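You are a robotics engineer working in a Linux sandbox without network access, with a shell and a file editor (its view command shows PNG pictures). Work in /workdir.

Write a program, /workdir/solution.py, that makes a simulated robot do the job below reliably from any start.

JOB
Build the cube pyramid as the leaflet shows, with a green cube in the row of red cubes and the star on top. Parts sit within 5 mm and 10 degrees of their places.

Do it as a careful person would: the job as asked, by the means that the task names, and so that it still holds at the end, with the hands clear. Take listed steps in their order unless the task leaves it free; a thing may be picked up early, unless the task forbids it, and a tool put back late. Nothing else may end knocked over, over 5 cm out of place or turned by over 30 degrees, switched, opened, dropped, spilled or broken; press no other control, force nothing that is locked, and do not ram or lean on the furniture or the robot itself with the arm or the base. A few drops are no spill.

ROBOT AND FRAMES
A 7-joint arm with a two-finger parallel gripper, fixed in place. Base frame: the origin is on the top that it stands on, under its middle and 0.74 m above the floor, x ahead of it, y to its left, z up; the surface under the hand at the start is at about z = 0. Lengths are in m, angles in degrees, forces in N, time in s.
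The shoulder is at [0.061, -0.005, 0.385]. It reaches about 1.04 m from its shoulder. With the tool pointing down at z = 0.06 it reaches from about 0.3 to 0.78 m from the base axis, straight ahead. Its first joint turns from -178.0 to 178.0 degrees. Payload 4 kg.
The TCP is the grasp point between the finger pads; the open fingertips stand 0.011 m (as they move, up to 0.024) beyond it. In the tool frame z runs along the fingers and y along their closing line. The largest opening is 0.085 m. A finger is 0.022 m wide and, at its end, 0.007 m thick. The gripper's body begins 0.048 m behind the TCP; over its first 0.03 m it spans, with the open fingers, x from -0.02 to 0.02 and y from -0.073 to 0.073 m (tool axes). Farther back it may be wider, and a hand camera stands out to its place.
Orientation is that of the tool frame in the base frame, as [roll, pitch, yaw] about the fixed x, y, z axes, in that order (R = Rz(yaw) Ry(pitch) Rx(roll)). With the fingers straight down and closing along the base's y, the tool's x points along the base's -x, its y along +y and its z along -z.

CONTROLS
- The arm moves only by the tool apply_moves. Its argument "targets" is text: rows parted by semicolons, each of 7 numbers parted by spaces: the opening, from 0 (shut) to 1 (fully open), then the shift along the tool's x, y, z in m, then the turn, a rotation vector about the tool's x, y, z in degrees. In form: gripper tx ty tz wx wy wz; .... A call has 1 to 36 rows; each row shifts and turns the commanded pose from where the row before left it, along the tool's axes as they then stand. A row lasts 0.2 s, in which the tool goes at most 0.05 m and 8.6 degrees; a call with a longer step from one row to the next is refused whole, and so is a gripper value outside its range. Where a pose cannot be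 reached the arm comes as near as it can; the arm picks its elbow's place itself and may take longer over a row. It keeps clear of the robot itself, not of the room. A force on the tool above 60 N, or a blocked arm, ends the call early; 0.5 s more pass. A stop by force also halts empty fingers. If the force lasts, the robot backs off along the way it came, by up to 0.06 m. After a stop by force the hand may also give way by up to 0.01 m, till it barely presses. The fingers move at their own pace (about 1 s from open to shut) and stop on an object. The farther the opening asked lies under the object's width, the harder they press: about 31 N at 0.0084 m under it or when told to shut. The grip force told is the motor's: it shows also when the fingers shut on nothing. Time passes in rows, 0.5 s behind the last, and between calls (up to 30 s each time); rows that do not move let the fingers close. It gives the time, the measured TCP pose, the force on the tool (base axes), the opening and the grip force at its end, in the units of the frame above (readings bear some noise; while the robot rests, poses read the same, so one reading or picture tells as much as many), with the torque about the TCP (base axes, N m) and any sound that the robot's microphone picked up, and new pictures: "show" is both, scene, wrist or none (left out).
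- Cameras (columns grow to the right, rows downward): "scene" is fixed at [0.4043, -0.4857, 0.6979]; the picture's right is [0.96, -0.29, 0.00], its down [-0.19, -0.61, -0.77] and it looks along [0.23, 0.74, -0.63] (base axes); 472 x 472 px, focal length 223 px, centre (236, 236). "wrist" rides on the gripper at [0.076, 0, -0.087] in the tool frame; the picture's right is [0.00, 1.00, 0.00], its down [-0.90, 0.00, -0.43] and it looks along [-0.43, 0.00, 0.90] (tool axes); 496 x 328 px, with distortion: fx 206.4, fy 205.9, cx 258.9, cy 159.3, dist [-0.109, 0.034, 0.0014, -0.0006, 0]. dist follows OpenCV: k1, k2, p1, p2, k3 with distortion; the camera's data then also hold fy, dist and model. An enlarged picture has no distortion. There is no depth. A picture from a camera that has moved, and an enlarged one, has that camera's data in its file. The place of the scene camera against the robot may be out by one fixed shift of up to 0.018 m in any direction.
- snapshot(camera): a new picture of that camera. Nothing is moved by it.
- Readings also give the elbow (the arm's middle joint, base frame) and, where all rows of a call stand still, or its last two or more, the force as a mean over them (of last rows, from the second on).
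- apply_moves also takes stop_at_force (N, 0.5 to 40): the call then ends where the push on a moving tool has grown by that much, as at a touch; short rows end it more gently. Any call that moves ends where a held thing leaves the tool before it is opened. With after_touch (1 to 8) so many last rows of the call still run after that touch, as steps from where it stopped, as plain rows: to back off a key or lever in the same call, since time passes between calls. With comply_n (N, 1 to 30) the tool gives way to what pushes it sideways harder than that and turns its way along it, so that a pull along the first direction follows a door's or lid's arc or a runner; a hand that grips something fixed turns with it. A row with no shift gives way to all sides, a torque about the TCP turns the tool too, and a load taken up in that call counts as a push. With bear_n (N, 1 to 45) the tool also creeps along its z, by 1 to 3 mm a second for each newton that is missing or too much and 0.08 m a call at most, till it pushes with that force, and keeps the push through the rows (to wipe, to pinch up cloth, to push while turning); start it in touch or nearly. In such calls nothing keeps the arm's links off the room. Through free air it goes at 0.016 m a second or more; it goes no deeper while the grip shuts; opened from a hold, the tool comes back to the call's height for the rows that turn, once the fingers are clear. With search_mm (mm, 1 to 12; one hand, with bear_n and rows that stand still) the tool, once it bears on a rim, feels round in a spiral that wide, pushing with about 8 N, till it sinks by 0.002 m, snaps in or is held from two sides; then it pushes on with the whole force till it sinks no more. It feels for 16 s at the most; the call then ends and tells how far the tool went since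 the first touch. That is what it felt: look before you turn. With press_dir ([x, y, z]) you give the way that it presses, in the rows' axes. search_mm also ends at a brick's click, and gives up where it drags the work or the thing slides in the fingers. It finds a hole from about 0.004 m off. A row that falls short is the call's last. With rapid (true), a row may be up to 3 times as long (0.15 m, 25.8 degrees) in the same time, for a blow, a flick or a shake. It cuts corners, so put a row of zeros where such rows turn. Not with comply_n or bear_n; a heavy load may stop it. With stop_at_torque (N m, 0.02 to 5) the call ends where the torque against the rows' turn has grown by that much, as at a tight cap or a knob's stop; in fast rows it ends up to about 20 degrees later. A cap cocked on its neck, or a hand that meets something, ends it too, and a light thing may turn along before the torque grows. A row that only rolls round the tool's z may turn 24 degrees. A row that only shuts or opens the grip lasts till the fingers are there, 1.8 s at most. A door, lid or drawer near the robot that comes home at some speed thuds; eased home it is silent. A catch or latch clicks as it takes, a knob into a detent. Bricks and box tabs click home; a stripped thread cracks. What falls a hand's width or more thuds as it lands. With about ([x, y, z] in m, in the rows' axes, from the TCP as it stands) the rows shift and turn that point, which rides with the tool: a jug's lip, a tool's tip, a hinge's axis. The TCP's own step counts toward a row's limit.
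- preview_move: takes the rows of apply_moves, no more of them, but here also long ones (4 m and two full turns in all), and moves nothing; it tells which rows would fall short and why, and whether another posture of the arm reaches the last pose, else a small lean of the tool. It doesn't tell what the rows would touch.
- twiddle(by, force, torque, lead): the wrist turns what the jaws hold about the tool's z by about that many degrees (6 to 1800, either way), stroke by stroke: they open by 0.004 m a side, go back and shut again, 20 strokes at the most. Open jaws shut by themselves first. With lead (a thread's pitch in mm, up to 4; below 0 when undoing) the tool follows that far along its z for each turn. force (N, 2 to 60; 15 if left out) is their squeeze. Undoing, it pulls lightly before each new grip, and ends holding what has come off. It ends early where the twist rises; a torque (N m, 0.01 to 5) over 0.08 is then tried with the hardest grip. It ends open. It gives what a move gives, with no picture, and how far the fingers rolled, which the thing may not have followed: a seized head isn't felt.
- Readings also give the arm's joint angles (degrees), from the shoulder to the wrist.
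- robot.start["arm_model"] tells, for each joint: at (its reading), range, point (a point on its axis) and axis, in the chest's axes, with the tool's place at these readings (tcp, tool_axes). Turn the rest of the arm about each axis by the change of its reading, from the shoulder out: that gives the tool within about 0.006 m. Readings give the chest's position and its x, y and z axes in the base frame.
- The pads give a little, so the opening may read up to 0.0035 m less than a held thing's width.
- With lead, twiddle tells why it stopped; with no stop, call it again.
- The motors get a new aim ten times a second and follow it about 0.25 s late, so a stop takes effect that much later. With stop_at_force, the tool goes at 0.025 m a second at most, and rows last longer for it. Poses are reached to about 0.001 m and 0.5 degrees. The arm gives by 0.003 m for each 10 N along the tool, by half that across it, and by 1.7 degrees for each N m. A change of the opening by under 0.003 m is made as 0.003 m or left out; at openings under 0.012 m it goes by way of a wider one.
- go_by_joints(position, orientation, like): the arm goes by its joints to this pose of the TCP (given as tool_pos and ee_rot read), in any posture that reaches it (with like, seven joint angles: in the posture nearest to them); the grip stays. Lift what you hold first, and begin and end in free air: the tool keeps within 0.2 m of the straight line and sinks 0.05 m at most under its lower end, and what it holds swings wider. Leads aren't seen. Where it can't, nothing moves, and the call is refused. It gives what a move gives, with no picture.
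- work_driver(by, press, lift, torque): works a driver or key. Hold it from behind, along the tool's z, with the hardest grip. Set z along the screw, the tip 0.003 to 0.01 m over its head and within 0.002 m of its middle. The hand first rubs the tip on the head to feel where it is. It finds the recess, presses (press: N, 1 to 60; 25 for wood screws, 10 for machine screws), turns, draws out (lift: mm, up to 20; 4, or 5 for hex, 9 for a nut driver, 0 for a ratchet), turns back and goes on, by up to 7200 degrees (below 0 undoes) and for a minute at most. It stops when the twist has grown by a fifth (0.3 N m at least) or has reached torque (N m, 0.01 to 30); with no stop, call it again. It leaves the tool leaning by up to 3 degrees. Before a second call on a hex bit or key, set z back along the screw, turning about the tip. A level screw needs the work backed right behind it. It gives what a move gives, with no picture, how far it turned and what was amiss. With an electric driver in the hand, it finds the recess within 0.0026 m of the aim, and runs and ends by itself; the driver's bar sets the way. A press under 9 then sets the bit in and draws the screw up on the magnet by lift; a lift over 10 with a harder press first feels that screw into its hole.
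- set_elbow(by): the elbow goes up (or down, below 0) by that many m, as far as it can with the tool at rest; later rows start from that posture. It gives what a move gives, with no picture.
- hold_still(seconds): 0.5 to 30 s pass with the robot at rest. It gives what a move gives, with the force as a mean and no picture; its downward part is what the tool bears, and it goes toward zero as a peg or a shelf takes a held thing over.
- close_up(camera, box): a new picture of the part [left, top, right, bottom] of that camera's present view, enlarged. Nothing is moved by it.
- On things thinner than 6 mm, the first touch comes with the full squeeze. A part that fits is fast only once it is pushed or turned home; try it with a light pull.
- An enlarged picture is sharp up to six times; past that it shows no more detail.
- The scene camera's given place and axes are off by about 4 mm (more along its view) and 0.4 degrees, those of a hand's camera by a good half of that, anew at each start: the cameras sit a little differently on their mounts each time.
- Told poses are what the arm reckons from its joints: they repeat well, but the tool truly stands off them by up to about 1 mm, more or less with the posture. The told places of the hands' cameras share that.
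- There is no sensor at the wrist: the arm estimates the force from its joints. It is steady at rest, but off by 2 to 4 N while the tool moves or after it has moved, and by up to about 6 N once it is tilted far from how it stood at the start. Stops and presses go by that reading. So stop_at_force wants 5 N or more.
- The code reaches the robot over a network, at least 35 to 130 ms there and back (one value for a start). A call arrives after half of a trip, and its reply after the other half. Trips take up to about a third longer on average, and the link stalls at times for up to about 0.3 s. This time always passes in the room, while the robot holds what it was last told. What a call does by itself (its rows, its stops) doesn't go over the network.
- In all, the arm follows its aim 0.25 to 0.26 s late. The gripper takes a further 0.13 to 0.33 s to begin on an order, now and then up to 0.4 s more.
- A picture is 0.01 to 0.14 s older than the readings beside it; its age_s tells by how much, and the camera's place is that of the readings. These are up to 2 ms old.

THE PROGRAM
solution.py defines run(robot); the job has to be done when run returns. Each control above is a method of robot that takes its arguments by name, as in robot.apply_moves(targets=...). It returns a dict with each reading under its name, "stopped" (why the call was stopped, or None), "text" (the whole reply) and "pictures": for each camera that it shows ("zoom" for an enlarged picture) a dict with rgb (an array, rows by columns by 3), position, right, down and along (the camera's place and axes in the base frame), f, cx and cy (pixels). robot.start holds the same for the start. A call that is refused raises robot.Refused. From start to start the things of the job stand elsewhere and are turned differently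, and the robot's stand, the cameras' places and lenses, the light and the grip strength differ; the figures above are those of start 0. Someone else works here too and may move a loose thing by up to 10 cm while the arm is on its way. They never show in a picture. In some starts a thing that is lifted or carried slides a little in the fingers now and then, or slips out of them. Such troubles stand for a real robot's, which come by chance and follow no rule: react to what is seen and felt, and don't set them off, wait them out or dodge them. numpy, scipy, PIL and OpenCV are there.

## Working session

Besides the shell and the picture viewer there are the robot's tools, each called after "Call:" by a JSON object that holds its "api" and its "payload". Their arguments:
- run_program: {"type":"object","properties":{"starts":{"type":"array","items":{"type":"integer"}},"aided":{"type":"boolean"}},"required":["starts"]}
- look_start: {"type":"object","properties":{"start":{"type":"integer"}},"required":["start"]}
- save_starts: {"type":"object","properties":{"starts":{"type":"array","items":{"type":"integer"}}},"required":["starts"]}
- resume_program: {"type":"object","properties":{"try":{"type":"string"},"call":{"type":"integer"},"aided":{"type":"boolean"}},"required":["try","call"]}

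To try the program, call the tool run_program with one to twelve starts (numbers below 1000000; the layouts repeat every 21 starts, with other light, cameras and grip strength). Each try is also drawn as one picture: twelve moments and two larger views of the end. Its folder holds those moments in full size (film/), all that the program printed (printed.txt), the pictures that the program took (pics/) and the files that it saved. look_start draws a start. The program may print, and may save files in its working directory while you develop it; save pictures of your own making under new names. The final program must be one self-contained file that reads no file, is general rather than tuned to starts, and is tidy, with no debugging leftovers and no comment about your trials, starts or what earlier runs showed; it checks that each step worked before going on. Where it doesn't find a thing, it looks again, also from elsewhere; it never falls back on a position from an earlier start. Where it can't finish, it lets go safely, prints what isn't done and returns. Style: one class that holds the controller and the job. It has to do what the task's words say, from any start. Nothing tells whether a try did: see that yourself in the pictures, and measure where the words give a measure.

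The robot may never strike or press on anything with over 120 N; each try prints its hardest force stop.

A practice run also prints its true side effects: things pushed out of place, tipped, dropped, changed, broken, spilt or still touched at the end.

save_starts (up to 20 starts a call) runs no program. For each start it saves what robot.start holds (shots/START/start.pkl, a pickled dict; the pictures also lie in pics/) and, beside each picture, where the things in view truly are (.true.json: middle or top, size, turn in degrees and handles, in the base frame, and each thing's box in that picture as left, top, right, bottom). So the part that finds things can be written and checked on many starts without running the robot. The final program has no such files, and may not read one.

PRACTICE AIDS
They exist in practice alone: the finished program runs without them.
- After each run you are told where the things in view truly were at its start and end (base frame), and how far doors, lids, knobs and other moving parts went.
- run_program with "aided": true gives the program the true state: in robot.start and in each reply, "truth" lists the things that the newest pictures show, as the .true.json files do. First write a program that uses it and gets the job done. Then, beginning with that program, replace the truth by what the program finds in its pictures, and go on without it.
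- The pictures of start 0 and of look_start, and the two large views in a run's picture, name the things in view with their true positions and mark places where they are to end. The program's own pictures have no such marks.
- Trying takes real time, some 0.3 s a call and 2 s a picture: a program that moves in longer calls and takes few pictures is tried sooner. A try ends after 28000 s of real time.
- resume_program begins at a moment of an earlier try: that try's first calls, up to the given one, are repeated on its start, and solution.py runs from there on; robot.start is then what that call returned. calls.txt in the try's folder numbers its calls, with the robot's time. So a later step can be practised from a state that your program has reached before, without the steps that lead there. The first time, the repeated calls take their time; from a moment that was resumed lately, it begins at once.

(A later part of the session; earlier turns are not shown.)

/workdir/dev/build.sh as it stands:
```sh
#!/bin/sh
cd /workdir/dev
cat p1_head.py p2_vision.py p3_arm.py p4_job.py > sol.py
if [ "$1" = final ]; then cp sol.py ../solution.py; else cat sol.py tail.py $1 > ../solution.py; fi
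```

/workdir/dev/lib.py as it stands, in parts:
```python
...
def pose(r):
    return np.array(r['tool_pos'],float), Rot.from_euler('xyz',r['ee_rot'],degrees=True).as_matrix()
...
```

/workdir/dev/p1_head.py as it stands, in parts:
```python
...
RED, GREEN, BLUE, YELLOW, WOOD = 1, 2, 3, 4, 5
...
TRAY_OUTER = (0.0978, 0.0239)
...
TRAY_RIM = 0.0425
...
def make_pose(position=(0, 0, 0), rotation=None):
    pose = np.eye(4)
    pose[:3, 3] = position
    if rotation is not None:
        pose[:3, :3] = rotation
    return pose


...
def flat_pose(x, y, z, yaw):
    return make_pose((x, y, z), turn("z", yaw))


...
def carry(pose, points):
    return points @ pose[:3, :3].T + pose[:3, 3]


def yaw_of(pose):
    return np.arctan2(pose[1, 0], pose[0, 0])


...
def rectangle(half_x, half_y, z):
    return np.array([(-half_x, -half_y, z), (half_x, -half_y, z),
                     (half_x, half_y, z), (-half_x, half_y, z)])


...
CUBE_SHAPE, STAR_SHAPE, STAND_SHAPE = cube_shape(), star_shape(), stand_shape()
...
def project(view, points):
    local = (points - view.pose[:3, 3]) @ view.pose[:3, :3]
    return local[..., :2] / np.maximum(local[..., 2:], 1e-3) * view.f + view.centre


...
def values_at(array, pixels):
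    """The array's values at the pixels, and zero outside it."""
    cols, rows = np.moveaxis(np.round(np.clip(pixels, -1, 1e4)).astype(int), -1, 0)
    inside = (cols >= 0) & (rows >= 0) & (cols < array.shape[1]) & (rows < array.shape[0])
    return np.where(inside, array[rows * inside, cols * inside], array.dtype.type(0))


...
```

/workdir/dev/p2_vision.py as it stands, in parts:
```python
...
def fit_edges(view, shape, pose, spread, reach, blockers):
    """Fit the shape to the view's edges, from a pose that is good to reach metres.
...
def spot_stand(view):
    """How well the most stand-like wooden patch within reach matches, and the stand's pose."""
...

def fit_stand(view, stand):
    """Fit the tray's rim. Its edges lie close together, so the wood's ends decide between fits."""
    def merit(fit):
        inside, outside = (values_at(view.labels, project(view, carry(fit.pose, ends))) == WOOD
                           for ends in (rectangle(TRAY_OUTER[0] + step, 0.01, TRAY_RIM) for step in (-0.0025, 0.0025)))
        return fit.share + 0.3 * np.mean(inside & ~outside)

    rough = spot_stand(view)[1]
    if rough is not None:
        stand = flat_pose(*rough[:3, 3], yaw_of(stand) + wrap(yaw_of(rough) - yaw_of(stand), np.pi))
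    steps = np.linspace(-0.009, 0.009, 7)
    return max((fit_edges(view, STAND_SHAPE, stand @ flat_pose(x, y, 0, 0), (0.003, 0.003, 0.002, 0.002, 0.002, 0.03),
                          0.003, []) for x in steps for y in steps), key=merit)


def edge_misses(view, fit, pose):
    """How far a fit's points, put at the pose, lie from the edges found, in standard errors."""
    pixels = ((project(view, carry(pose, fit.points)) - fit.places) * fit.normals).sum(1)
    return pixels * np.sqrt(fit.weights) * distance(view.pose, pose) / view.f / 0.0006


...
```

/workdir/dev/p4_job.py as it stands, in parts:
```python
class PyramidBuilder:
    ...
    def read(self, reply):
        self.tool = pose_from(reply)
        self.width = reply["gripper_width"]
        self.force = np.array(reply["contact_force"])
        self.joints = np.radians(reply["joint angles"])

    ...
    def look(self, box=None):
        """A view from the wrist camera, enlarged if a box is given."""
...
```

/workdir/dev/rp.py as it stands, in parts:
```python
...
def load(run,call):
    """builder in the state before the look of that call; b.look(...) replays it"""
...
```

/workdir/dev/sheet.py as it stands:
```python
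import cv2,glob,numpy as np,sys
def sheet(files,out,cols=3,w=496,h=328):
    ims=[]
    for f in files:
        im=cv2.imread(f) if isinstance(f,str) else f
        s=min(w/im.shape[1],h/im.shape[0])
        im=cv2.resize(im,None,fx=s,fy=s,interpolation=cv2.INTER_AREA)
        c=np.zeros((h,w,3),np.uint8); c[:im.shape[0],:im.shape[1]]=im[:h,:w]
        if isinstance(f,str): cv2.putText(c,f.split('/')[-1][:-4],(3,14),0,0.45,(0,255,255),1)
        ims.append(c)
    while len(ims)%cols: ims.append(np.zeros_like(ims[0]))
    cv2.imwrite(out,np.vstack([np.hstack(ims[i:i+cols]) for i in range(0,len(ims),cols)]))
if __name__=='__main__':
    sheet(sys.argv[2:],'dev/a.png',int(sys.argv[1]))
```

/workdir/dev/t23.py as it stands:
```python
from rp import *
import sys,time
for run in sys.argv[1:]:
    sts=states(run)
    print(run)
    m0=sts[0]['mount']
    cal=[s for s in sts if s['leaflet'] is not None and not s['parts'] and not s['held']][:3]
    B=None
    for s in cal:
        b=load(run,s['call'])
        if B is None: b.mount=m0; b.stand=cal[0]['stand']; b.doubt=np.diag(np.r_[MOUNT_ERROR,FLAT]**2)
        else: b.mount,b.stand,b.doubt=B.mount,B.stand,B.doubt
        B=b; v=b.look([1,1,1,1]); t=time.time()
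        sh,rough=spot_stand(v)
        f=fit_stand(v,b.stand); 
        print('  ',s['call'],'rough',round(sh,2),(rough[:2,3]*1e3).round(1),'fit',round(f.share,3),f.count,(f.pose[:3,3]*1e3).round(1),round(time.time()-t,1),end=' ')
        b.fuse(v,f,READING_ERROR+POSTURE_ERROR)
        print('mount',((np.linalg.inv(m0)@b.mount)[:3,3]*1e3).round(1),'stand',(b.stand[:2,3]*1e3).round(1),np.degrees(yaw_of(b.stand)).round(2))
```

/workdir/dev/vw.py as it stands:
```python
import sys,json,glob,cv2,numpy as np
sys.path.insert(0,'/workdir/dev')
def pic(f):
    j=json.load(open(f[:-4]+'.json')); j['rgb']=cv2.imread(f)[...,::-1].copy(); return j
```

View /workdir/dev/a.png

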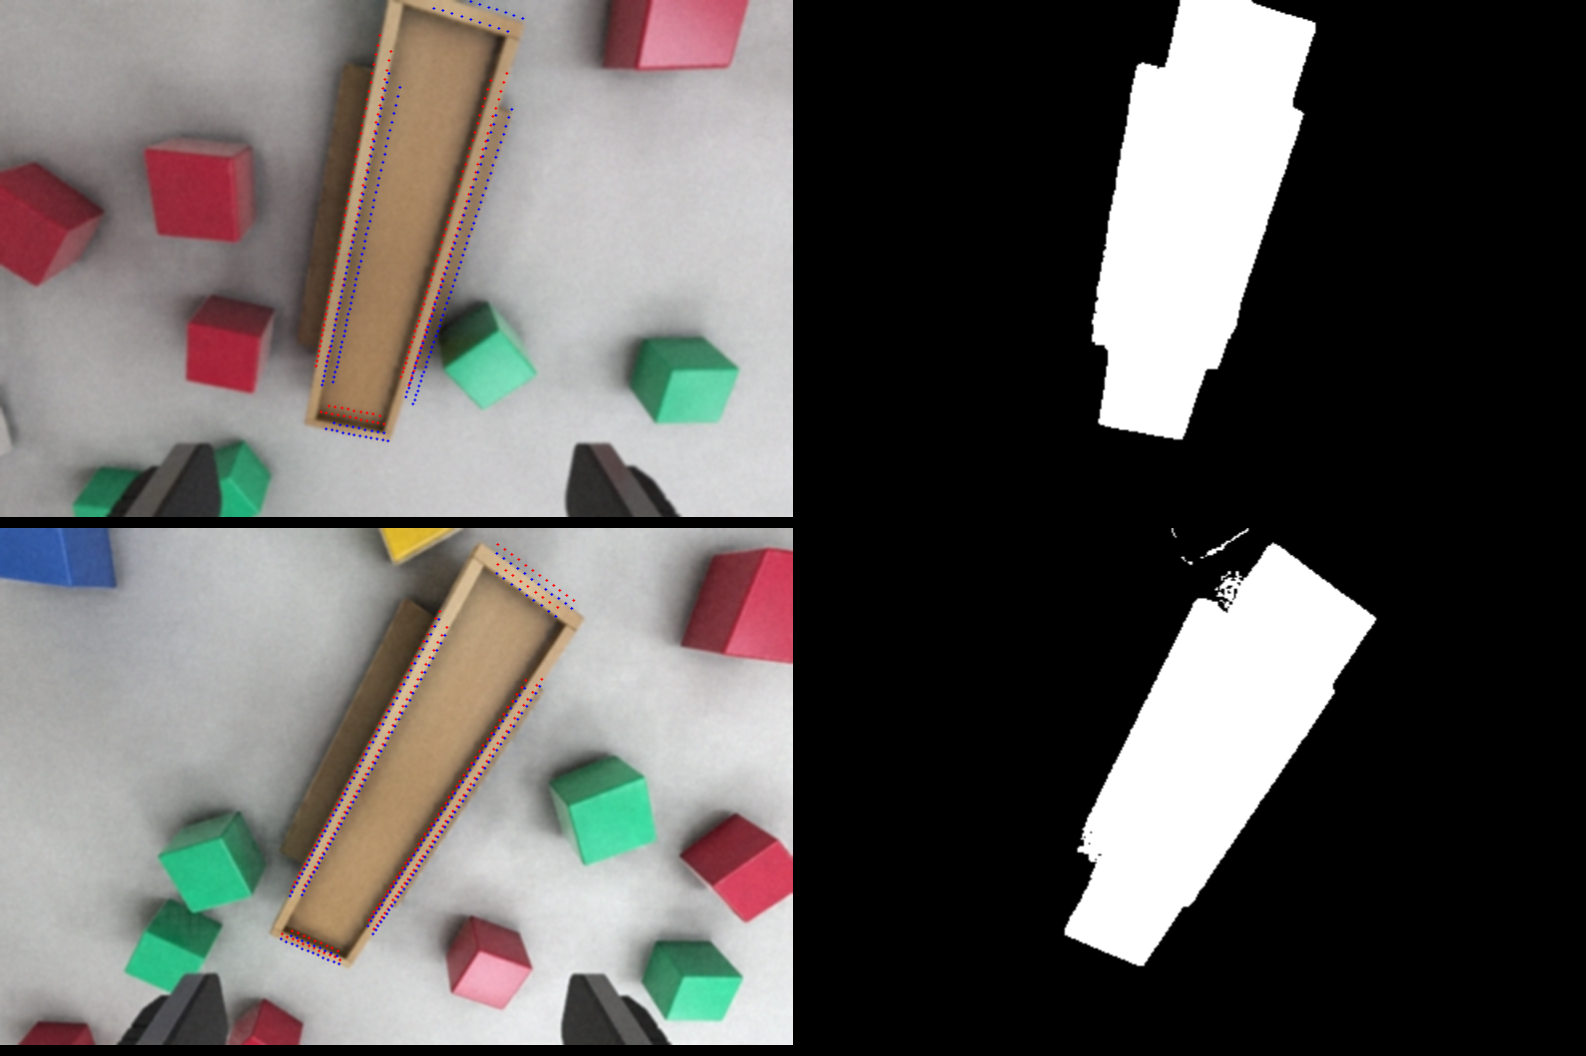

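```bash
cd /workdir/dev; cat > t24.py <<'E'
from rp import *
np.set_printoptions(suppress=True)
b=load('013_start0',18); view=v=b.look([1,1,1,1]); sh,r=spot_stand(v); print(r[:3,3])
for x in np.linspace(-0.015, 0.003, 7):
  for y in (-.006,-.003,0,.003):
    fit=fit_edges(v,STAND_SHAPE,r@flat_pose(x,y,0,0),(0.003,0.003,0.002,0.002,0.002,0.03),0.003,[])
    inside, outside = (values_at(view.labels, project(view, carry(fit.pose, ends))) == WOOD for ends in (rectangle(TRAY_OUTER[0] + step, 0.01, TRAY_RIM) for step in (-0.0025, 0.0025)))
    print(round(x*1e3),round(y*1e3),round(fit.share,2),fit.count,(fit.pose[:3,3]*1e3).round(1),inside*1,outside*1)
E
python3 t24.py
```

```text
[0.47394922 0.10225843 0.        ]
-15 -6 0.67 153 [462.6  96.8  -0.2] [1 1 1 1] [0 0 0 0]
-15 -3 0.39 91 [458.5  99.4  -5. ] [1 1 1 1] [0 1 1 0]
-15 0 0.91 211 [457.6 102.   -0.1] [0 1 1 0] [0 1 1 0]
-15 3 0.55 126 [457.6 107.    0.1] [0 1 1 0] [0 1 0 0]
-12 -6 0.75 169 [462.5  96.8  -0.3] [1 1 1 1] [0 0 0 0]
-12 -3 1.0 225 [462.5 102.   -0.2] [1 1 1 1] [0 0 0 0]
-12 0 1.0 225 [462.5 102.   -0.2] [1 1 1 1] [0 0 0 0]
-12 3 0.63 140 [462.6 107.   -0.2] [1 1 0 1] [0 0 0 0]
-9 -6 0.77 172 [463.6  96.9   0.8] [1 1 1 1] [0 0 0 0]
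-9 -3 1.0 213 [467.7 102.   -0. ] [1 0 0 1] [1 0 0 1]
-9 0 1.0 213 [467.7 102.   -0. ] [1 0 0 1] [1 0 0 1]
-9 3 0.59 129 [464.  107.1   1.3] [1 1 0 1] [0 0 0 0]
-6 -6 0.76 163 [467.6  96.8  -0.1] [1 0 0 1] [1 0 0 1]
-6 -3 0.99 212 [467.8 102.    0.1] [1 0 0 1] [1 0 0 1]
-6 0 0.99 212 [467.8 102.    0.1] [1 0 0 1] [1 0 0 1]
-6 3 0.61 129 [468.8 107.    1.2] [1 0 0 1] [1 0 0 1]
-3 -6 0.79 168 [468.6  96.9   1. ] [1 0 0 1] [1 0 0 1]
-3 -3 0.99 212 [467.9 102.    0.2] [1 0 0 1] [1 0 0 1]
-3 0 0.99 212 [467.9 102.    0.2] [1 0 0 1] [1 0 0 1]
-3 3 0.61 128 [469.  107.1   1.4] [1 0 0 1] [1 0 0 1]
0 -6 0.74 156 [473.1  96.8   0.8] [1 0 0 1] [1 0 0 1]
0 -3 0.99 208 [472.9 102.    0.6] [1 0 0 1] [1 0 0 1]
0 0 0.99 208 [473.  102.    0.6] [1 0 0 1] [1 0 0 1]
0 3 0.59 125 [473.6 107.    1.3] [1 0 0 1] [1 0 0 1]
3 -6 0.74 156 [477.1  96.8   0.8] [1 0 0 1] [1 0 0 1]
3 -3 0.95 201 [476.9 102.    0.6] [1 0 0 1] [1 0 0 1]
3 0 0.95 201 [476.9 102.    0.6] [1 0 0 1] [1 0 0 1]
3 3 0.55 117 [477.6 107.    1.3] [1 0 0 1] [1 0 0 1]
```

```bash
cd /workdir/dev; python3 - <<'E'
s=open('p2_vision.py').read()
a=s.index('def fit_stand'); b=s.index('def edge_misses')
s=s[:a]+'''def fit_stand(view, stand):
    """Fit the tray's rim. Its edges lie close together, so the wood's ends decide between fits."""
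    def merit(fit):
        ends = np.array([rectangle(TRAY_OUTER[0] + step, 0.01, TRAY_RIM) for step in (-0.0025, 0.0025)])
        inside, outside = values_at(view.labels, project(view, carry(fit.pose, ends))) == WOOD
        return fit.share + 0.2 * np.mean(inside & ~outside)

    for axis in (Y, X, Y, X):
        starts = [stand @ make_pose(0.003 * step * axis) for step in range(-8, 9)]
        fit = max((fit_edges(view, STAND_SHAPE, start, (0.003, 0.003, 0.002, 0.002, 0.002, 0.03), 0.003, [])
                   for start in starts), key=merit)
        stand = flat_pose(*fit.pose[:2, 3], 0, yaw_of(fit.pose))
    return fit


'''+s[b:]
open('p2_vision.py','w').write(s)
E
./build.sh; sed -i 's/^import sys,time/import sys,time; np.set_printoptions(suppress=True)/' t23.py; python3 t23.py 014_start1 014_start2 014_start6 013_start0 014_start3
```

```text
014_start1
   15 rough 0.93 [453.2 245.9] fit 0.991 230 [453.6 246.1   0.3] 2.9 mount [0.2 0.  0.3] stand [453.4 246.1] 0.04
   18 rough 0.86 [467.3 243.2] fit 0.978 223 [464.7 244.6  -0.6] 2.6 mount [-6.5  1.6  0.6] stand [459.7 249.7] -0.03
   21 rough 0.93 [460.  249.3] fit 1.0 232 [459.9 249.5   0.1] 2.4 mount [-6.5  1.6  0.6] stand [459.8 249.6] -0.03
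014_start2
   15 rough 0.91 [ 398.9 -113.6] fit 1.0 232 [ 397.7 -113.8   -3.3] 2.9 mount [-0.8  0.9 -3.2] stand [ 398.6 -113.8] -45.12
   18 rough 0.89 [ 399.9 -112.3] fit 0.996 231 [ 395.8 -110.4    1.2] 3.0 mount [ 2.4 -1.  -3. ] stand [ 395.7 -113.2] -45.02
   21 rough 0.93 [ 397.6 -114. ] fit 0.996 231 [ 396.1 -113.1   -0.5] 2.8 mount [ 2.1 -0.9 -3.2] stand [ 395.9 -113.1] -45.0
014_start6
   15 rough 0.89 [411.5 204.6] fit 1.0 232 [409.2 202.9  -2.5] 2.8 mount [-0.4  0.5 -2.5] stand [409.7 203.2] -0.05
   18 rough 0.91 [410.3 200. ] fit 0.905 210 [407.8 199.3   1.2] 2.8 mount [-0.1 -2.1 -2.9] stand [410.2 200.4] -0.07
   21 rough 0.9 [412.8 201. ] fit 0.991 230 [410.1 199.7  -0.2] 2.8 mount [ 0.1 -2.3 -2.9] stand [410.2 200.1] -0.07
013_start0
   15 rough 0.95 [460.8  99.8] fit 1.0 232 [460.8  99.5   1.4] 2.8 mount [-0.4  0.   1.3] stand [461.   99.7] -0.41
   18 rough 0.89 [473.8 102.4] fit 1.0 224 [462.4 102.1  -0.3] 2.8 mount [0.2 0.5 1.7] stand [460.8 101.4] -0.37
   21 rough 0.95 [461.3 101.8] fit 1.0 232 [461.2 101.3   1.1] 2.9 mount [0.1 0.3 2. ] stand [460.9 101.3] -0.36
014_start3
   15 rough 0.87 [408.  248.2] fit 0.888 206 [408.9 247.1  -0.3] 2.8 mount [-0.5  0.5  1.2] stand [406.9 246.3] -0.0
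   19 rough 0.87 [405.2 247.2] fit 0.884 205 [405.5 246.4   0.2] 2.6 mount [-1.6  0.9  3.6] stand [404.8 245.8] -0.11
   22 rough 0.86 [414.7 245.6] fit 0.884 205 [414.1 245.4  -0.2] 2.7 mount [-4.1  1.1  4.2] stand [409.7 249.3] -0.09
```

Call:
{"api": "run_program", "payload": {"starts": [1,2,3,4,5,6,7,8,9,10]}}

```text
start 1: the program ran to its end; ended at 463 s after 337 calls; force stops 0; side effects: none; picture: runs/015_start1/film.png
truly, at the start (base frame, m): cube middle [0.149, 0.509, 0.018], turned -61.0 degrees; cube middle [0.217, 0.265, 0.018], turned -31.0 degrees; cube middle [0.762, 0.324, 0.018], turned -174.0 degrees; cube middle [0.602, 0.16, 0.018], turned 86.0 degrees; cube middle [0.504, 0.15, 0.018], turned 62.0 degrees; cube middle [0.346, 0.362, 0.018], turned -11.0 degrees; cube middle [0.81, 0.211, 0.018], turned 6.0 degrees; cube middle [0.651, 0.371, 0.018], turned 7.0 degrees; cube middle [0.392, 0.154, 0.018], turned 90.0 degrees; cube middle [0.521, 0.306, 0.018], turned -91.0 degrees; cube middle [0.411, 0.093, 0.018], turned 169.0 degrees; cube middle [0.27, 0.419, 0.018], turned -160.0 degrees; cube middle [0.685, 0.14, 0.018], turned -115.0 degrees; cube middle [0.449, 0.341, 0.018], turned 174.0 degrees; cube middle [0.151, 0.27, 0.018], turned 87.0 degrees; star topper middle [0.621, 0.242, 0.032], turned -36.0 degrees
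truly, at the end (base frame, m): cube middle [0.441, 0.25, 0.162], turned -180.0 degrees; cube middle [0.534, 0.25, 0.054], turned -90.0 degrees; cube middle [0.479, 0.251, 0.162], turned -180.0 degrees; cube middle [0.424, 0.249, 0.054], turned 90.0 degrees; cube middle [0.386, 0.25, 0.054], turned 0.0 degrees; cube middle [0.516, 0.249, 0.09], turned -90.0 degrees; cube middle [0.442, 0.25, 0.09], turned 0.0 degrees; cube middle [0.46, 0.25, 0.126], turned 0.0 degrees; cube middle [0.479, 0.249, 0.09], turned 0.0 degrees; cube middle [0.461, 0.25, 0.054], turned -180.0 degrees; cube middle [0.423, 0.25, 0.126], turned -180.0 degrees; cube middle [0.498, 0.25, 0.126], turned 90.0 degrees; cube middle [0.497, 0.25, 0.054], turned -90.0 degrees; cube middle [0.404, 0.25, 0.09], turned 90.0 degrees; cube middle [0.46, 0.25, 0.198], turned 1.0 degrees; star topper middle [0.459, 0.251, 0.239], turned 1.0 degrees
The pyramid stands, with the star on top.

start 2: the program ran to its end; ended at 272 s after 210 calls; force stops 0; side effects: none; picture: runs/015_start2/film.png
truly, at the start (base frame, m): cube middle [0.287, 0.266, 0.018], turned -177.0 degrees; cube middle [0.24, 0.065, 0.018], turned 73.0 degrees; cube middle [0.395, -0.198, 0.018], turned 29.0 degrees; cube middle [0.632, -0.193, 0.018], turned 123.0 degrees; cube middle [0.507, -0.252, 0.018], turned 56.0 degrees; cube middle [0.48, -0.013, 0.018], turned -18.0 degrees; cube middle [0.497, -0.154, 0.018], turned 136.0 degrees; cube middle [0.341, -0.15, 0.018], turned 112.0 degrees; cube middle [0.47, -0.359, 0.018], turned 168.0 degrees; cube middle [0.258, -0.248, 0.018], turned 67.0 degrees; cube middle [0.24, -0.032, 0.018], turned 70.0 degrees; cube middle [0.413, 0.007, 0.018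], turned 143.0 degrees; cube middle [0.772, -0.345, 0.018], turned -63.0 degrees; cube middle [0.54, -0.073, 0.018], turned 94.0 degrees; cube middle [0.283, 0.131, 0.018], turned -140.0 degrees; star topper middle [0.671, -0.249, 0.032], turned -124.0 degrees
truly, at the end (base frame, m): cube middle [0.422, -0.14, 0.054], turned 45.0 degrees; cube middle [0.371, -0.087, 0.054], turned 45.0 degrees; cube middle [0.395, -0.198, 0.018], turned 29.0 degrees; cube middle [0.448, -0.166, 0.054], turned 135.0 degrees; cube middle [0.343, -0.062, 0.054], turned 44.0 degrees; cube middle [0.48, -0.013, 0.018], turned -18.0 degrees; cube middle [0.497, -0.154, 0.018], turned 136.0 degrees; cube middle [0.556, -0.272, 0.018], turned 61.0 degrees; cube middle [0.47, -0.359, 0.018], turned 168.0 degrees; cube middle [0.258, -0.248, 0.018], turned 67.0 degrees; cube middle [0.361, -0.326, 0.018], turned 43.0 degrees; cube middle [0.413, 0.007, 0.018], turned 143.0 degrees; cube middle [0.772, -0.345, 0.018], turned -63.0 degrees; cube middle [0.54, -0.073, 0.018], turned 94.0 degrees; cube middle [0.283, 0.131, 0.018], turned -140.0 degrees; star topper middle [0.671, -0.249, 0.032], turned -124.0 degrees
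Setback: the green cube 3 of row 1 met something above its place.
Setback: the green cube 3 of row 1 met something above its place.
Setback: the green cube 3 of row 1 met something above its place.
Setback: the green cube 3 of row 1 met something above its place.
Setback: the green cube 3 of row 1 met something above its place.
Setback: the green cube 3 of row 1 met something above its place.
Setback: the green cube 3 of row 1 met something above its place.
Setback: the green cube 3 of row 1 met something above its place.
Setback: the green cube 3 of row 1 met something above its place.
Not done: green cube 3 of row 1, green cube 1 of row 2, yellow cube 2 of row 2, green cube 3 of row 2, green cube 4 of row 2, green cube 1 of row 3, green cube 2 of row 3, blue cube 3 of row 3, red cube 1 of row 4, green cube 2 of row 4, green cube 1 of row 5, star

start 3: the program ran to its end; ended at 519 s after 370 calls; force stops 0; side effects: none; picture: runs/015_start3/film.png
truly, at the start (base frame, m): cube middle [0.096, 0.281, 0.018], turned 10.0 degrees; cube middle [0.118, 0.437, 0.018], turned 2.0 degrees; cube middle [0.499, 0.173, 0.018], turned 95.0 degrees; cube middle [0.665, 0.386, 0.018], turned -79.0 degrees; cube middle [0.42, 0.167, 0.018], turned -127.0 degrees; cube middle [0.254, 0.262, 0.018], turned -20.0 degrees; cube middle [0.786, 0.277, 0.018], turned -21.0 degrees; cube middle [0.312, 0.158, 0.018], turned -142.0 degrees; cube middle [0.632, 0.267, 0.018], turned 93.0 degrees; cube middle [0.352, 0.342, 0.018], turned -11.0 degrees; cube middle [0.165, 0.244, 0.018], turned -28.0 degrees; cube middle [-0.008, 0.271, 0.018], turned -67.0 degrees; cube middle [0.479, 0.368, 0.018], turned 36.0 degrees; cube middle [0.341, 0.043, 0.018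], turned 54.0 degrees; cube middle [0.235, 0.365, 0.018], turned 28.0 degrees; star topper middle [0.648, 0.137, 0.032], turned -139.0 degrees
truly, at the end (base frame, m): cube middle [0.447, 0.25, 0.054], turned -90.0 degrees; cube middle [0.391, 0.25, 0.162], turned -90.0 degrees; cube middle [0.354, 0.25, 0.09], turned 0.0 degrees; cube middle [0.484, 0.25, 0.054], turned -90.0 degrees; cube middle [0.336, 0.25, 0.054], turned -180.0 degrees; cube middle [0.467, 0.25, 0.09], turned 0.0 degrees; cube middle [0.391, 0.25, 0.09], turned 0.0 degrees; cube middle [0.429, 0.25, 0.09], turned -180.0 degrees; cube middle [0.429, 0.25, 0.162], turned 90.0 degrees; cube middle [0.411, 0.25, 0.054], turned -90.0 degrees; cube middle [0.41, 0.25, 0.198], turned -90.0 degrees; cube middle [0.447, 0.25, 0.126], turned -180.0 degrees; cube middle [0.373, 0.25, 0.054], turned 0.0 degrees; cube middle [0.41, 0.25, 0.126], turned 90.0 degrees; cube middle [0.373, 0.25, 0.126], turned 0.0 degrees; star topper middle [0.41, 0.251, 0.239], turned 180.0 degrees
The pyramid stands, with the star on top.

start 4: the program ran to its end; ended at 562 s after 386 calls; force stops 0; side effects: none; picture: runs/015_start4/film.png
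truly, at the start (base frame, m): cube middle [0.324, 0.32, 0.018], turned -138.0 degrees; cube middle [0.17, 0.226, 0.018], turned -161.0 degrees; cube middle [0.492, 0.128, 0.018], turned -81.0 degrees; cube middle [0.824, 0.184, 0.018], turned -6.0 degrees; cube middle [0.706, 0.498, 0.018], turned -115.0 degrees; cube middle [0.478, 0.332, 0.018], turned 120.0 degrees; cube middle [0.755, 0.256, 0.018], turned -34.0 degrees; cube middle [0.052, 0.437, 0.018], turned -161.0 degrees; cube middle [0.414, 0.337, 0.018], turned 28.0 degrees; cube middle [0.636, 0.347, 0.018], turned -163.0 degrees; cube middle [0.059, 0.342, 0.018], turned 158.0 degrees; cube middle [0.199, 0.374, 0.018], turned 124.0 degrees; cube middle [0.607, 0.117, 0.018], turned 29.0 degrees; cube middle [0.346, 0.137, 0.018], turned 27.0 degrees; cube middle [0.551, 0.274, 0.018], turned -133.0 degrees; star topper middle [0.56, 0.204, 0.032], turned 177.0 degrees
truly, at the end (base frame, m): cube middle [0.336, 0.25, 0.054], turned -180.0 degrees; cube middle [0.483, 0.25, 0.054], turned 180.0 degrees; cube middle [0.373, 0.25, 0.126], turned -91.0 degrees; cube middle [0.391, 0.251, 0.162], turned 0.0 degrees; cube middle [0.447, 0.25, 0.054], turned 180.0 degrees; cube middle [0.353, 0.25, 0.09], turned 0.0 degrees; cube middle [0.392, 0.25, 0.09], turned -90.0 degrees; cube middle [0.41, 0.251, 0.198], turned 89.0 degrees; cube middle [0.41, 0.25, 0.054], turned 0.0 degrees; cube middle [0.41, 0.249, 0.126], turned -180.0 degrees; cube middle [0.428, 0.25, 0.162], turned 90.0 degrees; cube middle [0.448, 0.25, 0.126], turned 90.0 degrees; cube middle [0.374, 0.25, 0.054], turned 0.0 degrees; cube middle [0.429, 0.25, 0.09], turned 0.0 degrees; cube middle [0.467, 0.25, 0.09], turned -180.0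 degrees; star topper middle [0.411, 0.251, 0.239], turned 179.0 degrees
The pyramid stands, with the star on top.

start 5: the program ran to its end; ended at 512 s after 366 calls; force stops 0; side effects: none; picture: runs/015_start5/film.png
truly, at the start (base frame, m): cube middle [0.04, 0.47, 0.018], turned 112.0 degrees; cube middle [0.198, 0.313, 0.018], turned 75.0 degrees; cube middle [0.659, 0.444, 0.018], turned -168.0 degrees; cube middle [0.591, 0.263, 0.018], turned 78.0 degrees; cube middle [0.788, 0.137, 0.018], turned -58.0 degrees; cube middle [-0.041, 0.418, 0.018], turned -148.0 degrees; cube middle [0.79, 0.384, 0.018], turned -119.0 degrees; cube middle [0.501, 0.269, 0.018], turned -146.0 degrees; cube middle [0.555, 0.055, 0.018], turned -114.0 degrees; cube middle [0.423, 0.381, 0.018], turned 114.0 degrees; cube middle [0.329, 0.364, 0.018], turned 3.0 degrees; cube middle [0.013, 0.241, 0.018], turned -97.0 degrees; cube middle [0.615, 0.125, 0.018], turned -144.0 degrees; cube middle [0.107, 0.362, 0.018], turned -68.0 degrees; cube middle [0.299, 0.18, 0.018], turned -13.0 degrees; star topper middle [0.412, 0.155, 0.032], turned -103.0 degrees
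truly, at the end (base frame, m): cube middle [0.398, 0.251, 0.054], turned 0.0 degrees; cube middle [0.286, 0.25, 0.054], turned 0.0 degrees; cube middle [0.379, 0.25, 0.162], turned -180.0 degrees; cube middle [0.324, 0.25, 0.054], turned 90.0 degrees; cube middle [0.341, 0.25, 0.162], turned -90.0 degrees; cube middle [0.36, 0.25, 0.198], turned 90.0 degrees; cube middle [0.341, 0.25, 0.09], turned 180.0 degrees; cube middle [0.378, 0.251, 0.09], turned 180.0 degrees; cube middle [0.361, 0.25, 0.126], turned -90.0 degrees; cube middle [0.416, 0.25, 0.09], turned 90.0 degrees; cube middle [0.304, 0.25, 0.09], turned -90.0 degrees; cube middle [0.398, 0.25, 0.126], turned 180.0 degrees; cube middle [0.434, 0.25, 0.054], turned -180.0 degrees; cube middle [0.322, 0.25, 0.126], turned -180.0 degrees; cube middle [0.36, 0.25, 0.054], turned -90.0 degrees; star topper middle [0.36, 0.25, 0.239], turned 1.0 degrees
The pyramid stands, with the star on top.

start 6: the program ran to its end; ended at 780 s after 521 calls; force stops 0; side effects: none; picture: runs/015_start6/film.png
truly, at the start (base frame, m): cube middle [0.206, 0.19, 0.018], turned 75.0 degrees; cube middle [0.118, 0.311, 0.018], turned 116.0 degrees; cube middle [0.655, 0.053, 0.018], turned 94.0 degrees; cube middle [0.462, 0.017, 0.018], turned -102.0 degrees; cube middle [0.34, 0.098, 0.018], turned -173.0 degrees; cube middle [0.256, 0.267, 0.018], turned -94.0 degrees; cube middle [0.513, 0.252, 0.018], turned -35.0 degrees; cube middle [0.524, 0.318, 0.018], turned -97.0 degrees; cube middle [0.662, 0.269, 0.018], turned 70.0 degrees; cube middle [0.609, 0.193, 0.018], turned 109.0 degrees; cube middle [0.324, 0.265, 0.018], turned -43.0 degrees; cube middle [0.43, 0.372, 0.018],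 turned -67.0 degrees; cube middle [0.549, 0.109, 0.018], turned -157.0 degrees; cube middle [0.39, -0.019, 0.018], turned 119.0 degrees; cube middle [0.449, 0.105, 0.018], turned 54.0 degrees; star topper middle [0.762, 0.146, 0.032], turned -7.0 degrees
truly, at the end (base frame, m): cube middle [0.447, 0.2, 0.054], turned 0.0 degrees; cube middle [0.392, 0.201, 0.162], turned 0.0 degrees; cube middle [0.411, 0.2, 0.198], turned 90.0 degrees; cube middle [0.483, 0.2, 0.054], turned -90.0 degrees; cube middle [0.336, 0.2, 0.054], turned 180.0 degrees; cube middle [0.467, 0.2, 0.09], turned -179.0 degrees; cube middle [0.391, 0.2, 0.09], turned -90.0 degrees; cube middle [0.429, 0.201, 0.09], turned -90.0 degrees; cube middle [0.429, 0.2, 0.162], turned 90.0 degrees; cube middle [0.373, 0.2, 0.126], turned 91.0 degrees; cube middle [0.355, 0.201, 0.09], turned 0.0 degrees; cube middle [0.448, 0.201, 0.126], turned -180.0 degrees; cube middle [0.372, 0.2, 0.054], turned -180.0 degrees; cube middle [0.411, 0.2, 0.126], turned 90.0 degrees; cube middle [0.41, 0.201, 0.054], turned 0.0 degrees; star topper middle [0.41, 0.2, 0.239], turned 0.0 degrees
Setback: no part is found for the star.
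Setback: no part is found for the star.
Setback: no part is found for the star.
The pyramid stands, with the star on top.

start 7: the program ran to its end; ended at 483 s after 352 calls; force stops 0; side effects: none; picture: runs/015_start7/film.png
truly, at the start (base frame, m): cube middle [0.266, 0.386, 0.018], turned -37.0 degrees; cube middle [0.439, 0.176, 0.018], turned 105.0 degrees; cube middle [0.792, 0.307, 0.018], turned 121.0 degrees; cube middle [0.674, 0.334, 0.018], turned -63.0 degrees; cube middle [0.564, 0.324, 0.018], turned -6.0 degrees; cube middle [0.076, 0.397, 0.018], turned 89.0 degrees; cube middle [0.721, 0.119, 0.018], turned 75.0 degrees; cube middle [0.065, 0.315, 0.018], turned -99.0 degrees; cube middle [0.335, 0.331, 0.018], turned -79.0 degrees; cube middle [0.702, 0.256, 0.018], turned -82.0 degrees; cube middle [0.188, 0.412, 0.018], turned 116.0 degrees; cube middle [0.416, 0.348, 0.018], turned -16.0 degrees; cube middle [0.766, 0.224, 0.018], turned 145.0 degrees; cube middle [0.436, 0.063, 0.018], turned 7.0 degrees; cube middle [0.264, 0.155, 0.018], turned -119.0 degrees; star topper middle [0.501, 0.316, 0.032], turned -101.0 degrees
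truly, at the end (base frame, m): cube middle [0.492, 0.251, 0.162], turned -90.0 degrees; cube middle [0.474, 0.25, 0.054], turned 0.0 degrees; cube middle [0.473, 0.25, 0.126], turned 90.0 degrees; cube middle [0.584, 0.25, 0.054], turned -90.0 degrees; cube middle [0.436, 0.25, 0.054], turned 0.0 degrees; cube middle [0.51, 0.25, 0.198], turned 1.0 degrees; cube middle [0.492, 0.25, 0.09], turned 90.0 degrees; cube middle [0.529, 0.25, 0.162], turned 180.0 degrees; cube middle [0.454, 0.25, 0.09], turned -90.0 degrees; cube middle [0.511, 0.25, 0.054], turned -90.0 degrees; cube middle [0.511, 0.25, 0.126], turned 0.0 degrees; cube middle [0.548, 0.25, 0.126], turned -90.0 degrees; cube middle [0.548, 0.25, 0.054], turned 90.0 degrees; cube middle [0.529, 0.25, 0.09], turned 0.0 degrees; cube middle [0.567, 0.25, 0.09], turned -180.0 degrees; star topper middle [0.51, 0.25, 0.239], turned -179.0 degrees
The pyramid stands, with the star on top.

start 8: the program ran to its end; ended at 257 s after 202 calls; force stops 0; side effects: none; picture: runs/015_start8/film.png
truly, at the start (base frame, m): cube middle [0.545, 0.053, 0.018], turned -41.0 degrees; cube middle [0.479, 0.149, 0.018], turned -171.0 degrees; cube middle [0.705, 0.46, 0.018], turned 135.0 degrees; cube middle [0.558, 0.376, 0.018], turned -101.0 degrees; cube middle [0.543, 0.472, 0.018], turned 112.0 degrees; cube middle [0.337, 0.012, 0.018], turned -44.0 degrees; cube middle [0.503, 0.423, 0.018], turned 117.0 degrees; cube middle [0.162, 0.068, 0.018], turned 162.0 degrees; cube middle [0.562, 0.236, 0.018], turned -33.0 degrees; cube middle [0.612, 0.291, 0.018], turned 95.0 degrees; cube middle [0.365, 0.243, 0.018], turned -91.0 degrees; cube middle [0.263, 0.092, 0.018],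 turned 50.0 degrees; cube middle [0.681, 0.322, 0.018], turned 48.0 degrees; cube middle [0.325, 0.318, 0.018], turned -175.0 degrees; cube middle [0.45, 0.336, 0.018], turned -170.0 degrees; star topper middle [0.515, 0.657, 0.032], turned 39.0 degrees
truly, at the end (base frame, m): cube middle [0.519, 0.306, 0.054], turned -45.0 degrees; cube middle [0.415, 0.202, 0.054], turned -135.0 degrees; cube middle [0.705, 0.46, 0.018], turned 135.0 degrees; cube middle [0.442, 0.23, 0.054], turned -135.0 degrees; cube middle [0.543, 0.472, 0.018], turned 112.0 degrees; cube middle [0.337, 0.012, 0.018], turned -44.0 degrees; cube middle [0.503, 0.423, 0.018], turned 117.0 degrees; cube middle [0.431, 0.042, 0.018], turned -174.0 degrees; cube middle [0.562, 0.236, 0.018], turned -33.0 degrees; cube middle [0.612, 0.291, 0.018], turned 95.0 degrees; cube middle [0.365, 0.243, 0.018], turned -91.0 degrees; cube middle [0.263, 0.092, 0.018], turned 50.0 degrees; cube middle [0.493, 0.281, 0.054], turned 45.0 degrees; cube middle [0.325, 0.318, 0.018], turned -175.0 degrees; cube middle [0.52, 0.131, 0.018], turned 106.0 degrees; star topper middle [0.515, 0.657, 0.032], turned 39.0 degrees
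Setback: the green cube 3 of row 1 met something above its place.
Setback: the green cube 3 of row 1 met something above its place.
Setback: the green cube 3 of row 1 met something above its place.
Setback: the green cube 3 of row 1 met something above its place.
Setback: the green cube 3 of row 1 met something above its place.
Setback: the green cube 3 of row 1 met something above its place.
Setback: the green cube 3 of row 1 met something above its place.
Setback: the green cube 3 of row 1 met something above its place.
Setback: the green cube 3 of row 1 met something above its place.
Not done: green cube 3 of row 1, green cube 1 of row 2, yellow cube 2 of row 2, green cube 3 of row 2, green cube 4 of row 2, green cube 1 of row 3, green cube 2 of row 3, blue cube 3 of row 3, red cube 1 of row 4, green cube 2 of row 4, green cube 1 of row 5, star

start 9: the program ran to its end; ended at 485 s after 342 calls; force stops 0; side effects: none; picture: runs/015_start9/film.png
truly, at the start (base frame, m): cube middle [0.196, 0.317, 0.018], turned 103.0 degrees; cube middle [0.279, 0.049, 0.018], turned -90.0 degrees; cube middle [0.581, 0.334, 0.018], turned -49.0 degrees; cube middle [0.358, 0.315, 0.018], turned -94.0 degrees; cube middle [0.626, 0.246, 0.018], turned -34.0 degrees; cube middle [0.146, 0.511, 0.018], turned -61.0 degrees; cube middle [0.489, 0.356, 0.018], turned -39.0 degrees; cube middle [0.405, 0.133, 0.018], turned -110.0 degrees; cube middle [0.668, 0.391, 0.018], turned -107.0 degrees; cube middle [0.427, 0.32, 0.018], turned 175.0 degrees; cube middle [0.263, 0.354, 0.018], turned -166.0 degrees; cube middle [0.194, 0.233, 0.018], turned -113.0 degrees; cube middle [0.647, 0.174, 0.018], turned 33.0 degrees; cube middle [0.503, 0.185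, 0.018], turned 92.0 degrees; cube middle [0.068, 0.321, 0.018], turned 69.0 degrees; star topper middle [0.72, 0.245, 0.032], turned -15.0 degrees
truly, at the end (base frame, m): cube middle [0.484, 0.25, 0.054], turned 0.0 degrees; cube middle [0.448, 0.25, 0.054], turned -90.0 degrees; cube middle [0.372, 0.25, 0.126], turned -90.0 degrees; cube middle [0.336, 0.25, 0.054], turned 180.0 degrees; cube middle [0.373, 0.25, 0.054], turned -90.0 degrees; cube middle [0.409, 0.25, 0.198], turned 90.0 degrees; cube middle [0.391, 0.251, 0.09], turned -90.0 degrees; cube middle [0.429, 0.25, 0.09], turned -90.0 degrees; cube middle [0.41, 0.25, 0.126], turned -180.0 degrees; cube middle [0.41, 0.25, 0.054], turned 90.0 degrees; cube middle [0.466, 0.25, 0.09], turned 90.0 degrees; cube middle [0.447, 0.25, 0.126], turned 179.0 degrees; cube middle [0.391, 0.25, 0.162], turned 0.0 degrees; cube middle [0.354, 0.25, 0.09], turned 0.0 degrees; cube middle [0.428, 0.25, 0.162], turned 0.0 degrees; star topper middle [0.409, 0.25, 0.239], turned 0.0 degrees
The pyramid stands, with the star on top.

start 10: the program ran to its end; ended at 506 s after 369 calls; force stops 0; side effects: none; picture: runs/015_start10/film.png
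truly, at the start (base frame, m): cube middle [0.088, 0.304, 0.018], turned 131.0 degrees; cube middle [0.17, 0.294, 0.018], turned 37.0 degrees; cube middle [0.441, 0.682, 0.018], turned 32.0 degrees; cube middle [0.371, 0.348, 0.018], turned -117.0 degrees; cube middle [0.453, 0.6, 0.018], turned -17.0 degrees; cube middle [0.009, 0.298, 0.018], turned 15.0 degrees; cube middle [0.224, 0.618, 0.018], turned -157.0 degrees; cube middle [0.254, 0.332, 0.018], turned -109.0 degrees; cube middle [0.547, 0.694, 0.018], turned 143.0 degrees; cube middle [0.28, 0.671, 0.018], turned -49.0 degrees; cube middle [0.028, 0.392, 0.018], turned -94.0 degrees; cube middle [0.15, 0.43, 0.018], turned -7.0 degrees; cube middle [0.509, 0.524, 0.018], turned -143.0 degrees; cube middle [0.136, 0.351, 0.018], turned -109.0 degrees; cube middle [0.353, 0.419, 0.018], turned 81.0 degrees; star topper middle [0.3, 0.793, 0.032], turned 1.0 degrees
truly, at the end (base frame, m): cube middle [0.307, 0.519, 0.054], turned 135.0 degrees; cube middle [0.229, 0.441, 0.054], turned -45.0 degrees; cube middle [0.268, 0.481, 0.162], turned 45.0 degrees; cube middle [0.203, 0.414, 0.054], turned -135.0 degrees; cube middle [0.281, 0.494, 0.054], turned -45.0 degrees; cube middle [0.254, 0.467, 0.198], turned -45.0 degrees; cube middle [0.242, 0.454, 0.09], turned 135.0 degrees; cube middle [0.215, 0.427, 0.09], turned -135.0 degrees; cube middle [0.294, 0.506, 0.09], turned 135.0 degrees; cube middle [0.228, 0.441, 0.126], turned -45.0 degrees; cube middle [0.255, 0.467, 0.126], turned -135.0 degrees; cube middle [0.281, 0.493, 0.126], turned -135.0 degrees; cube middle [0.241, 0.454, 0.162], turned -135.0 degrees; cube middle [0.268, 0.48, 0.09], turned -135.0 degrees; cube middle [0.256, 0.468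, 0.054], turned 45.0 degrees; star topper middle [0.254, 0.467, 0.239], turned -134.0 degrees
Setback: the part slipped out of the fingers.
The pyramid stands, with the star on top.
```

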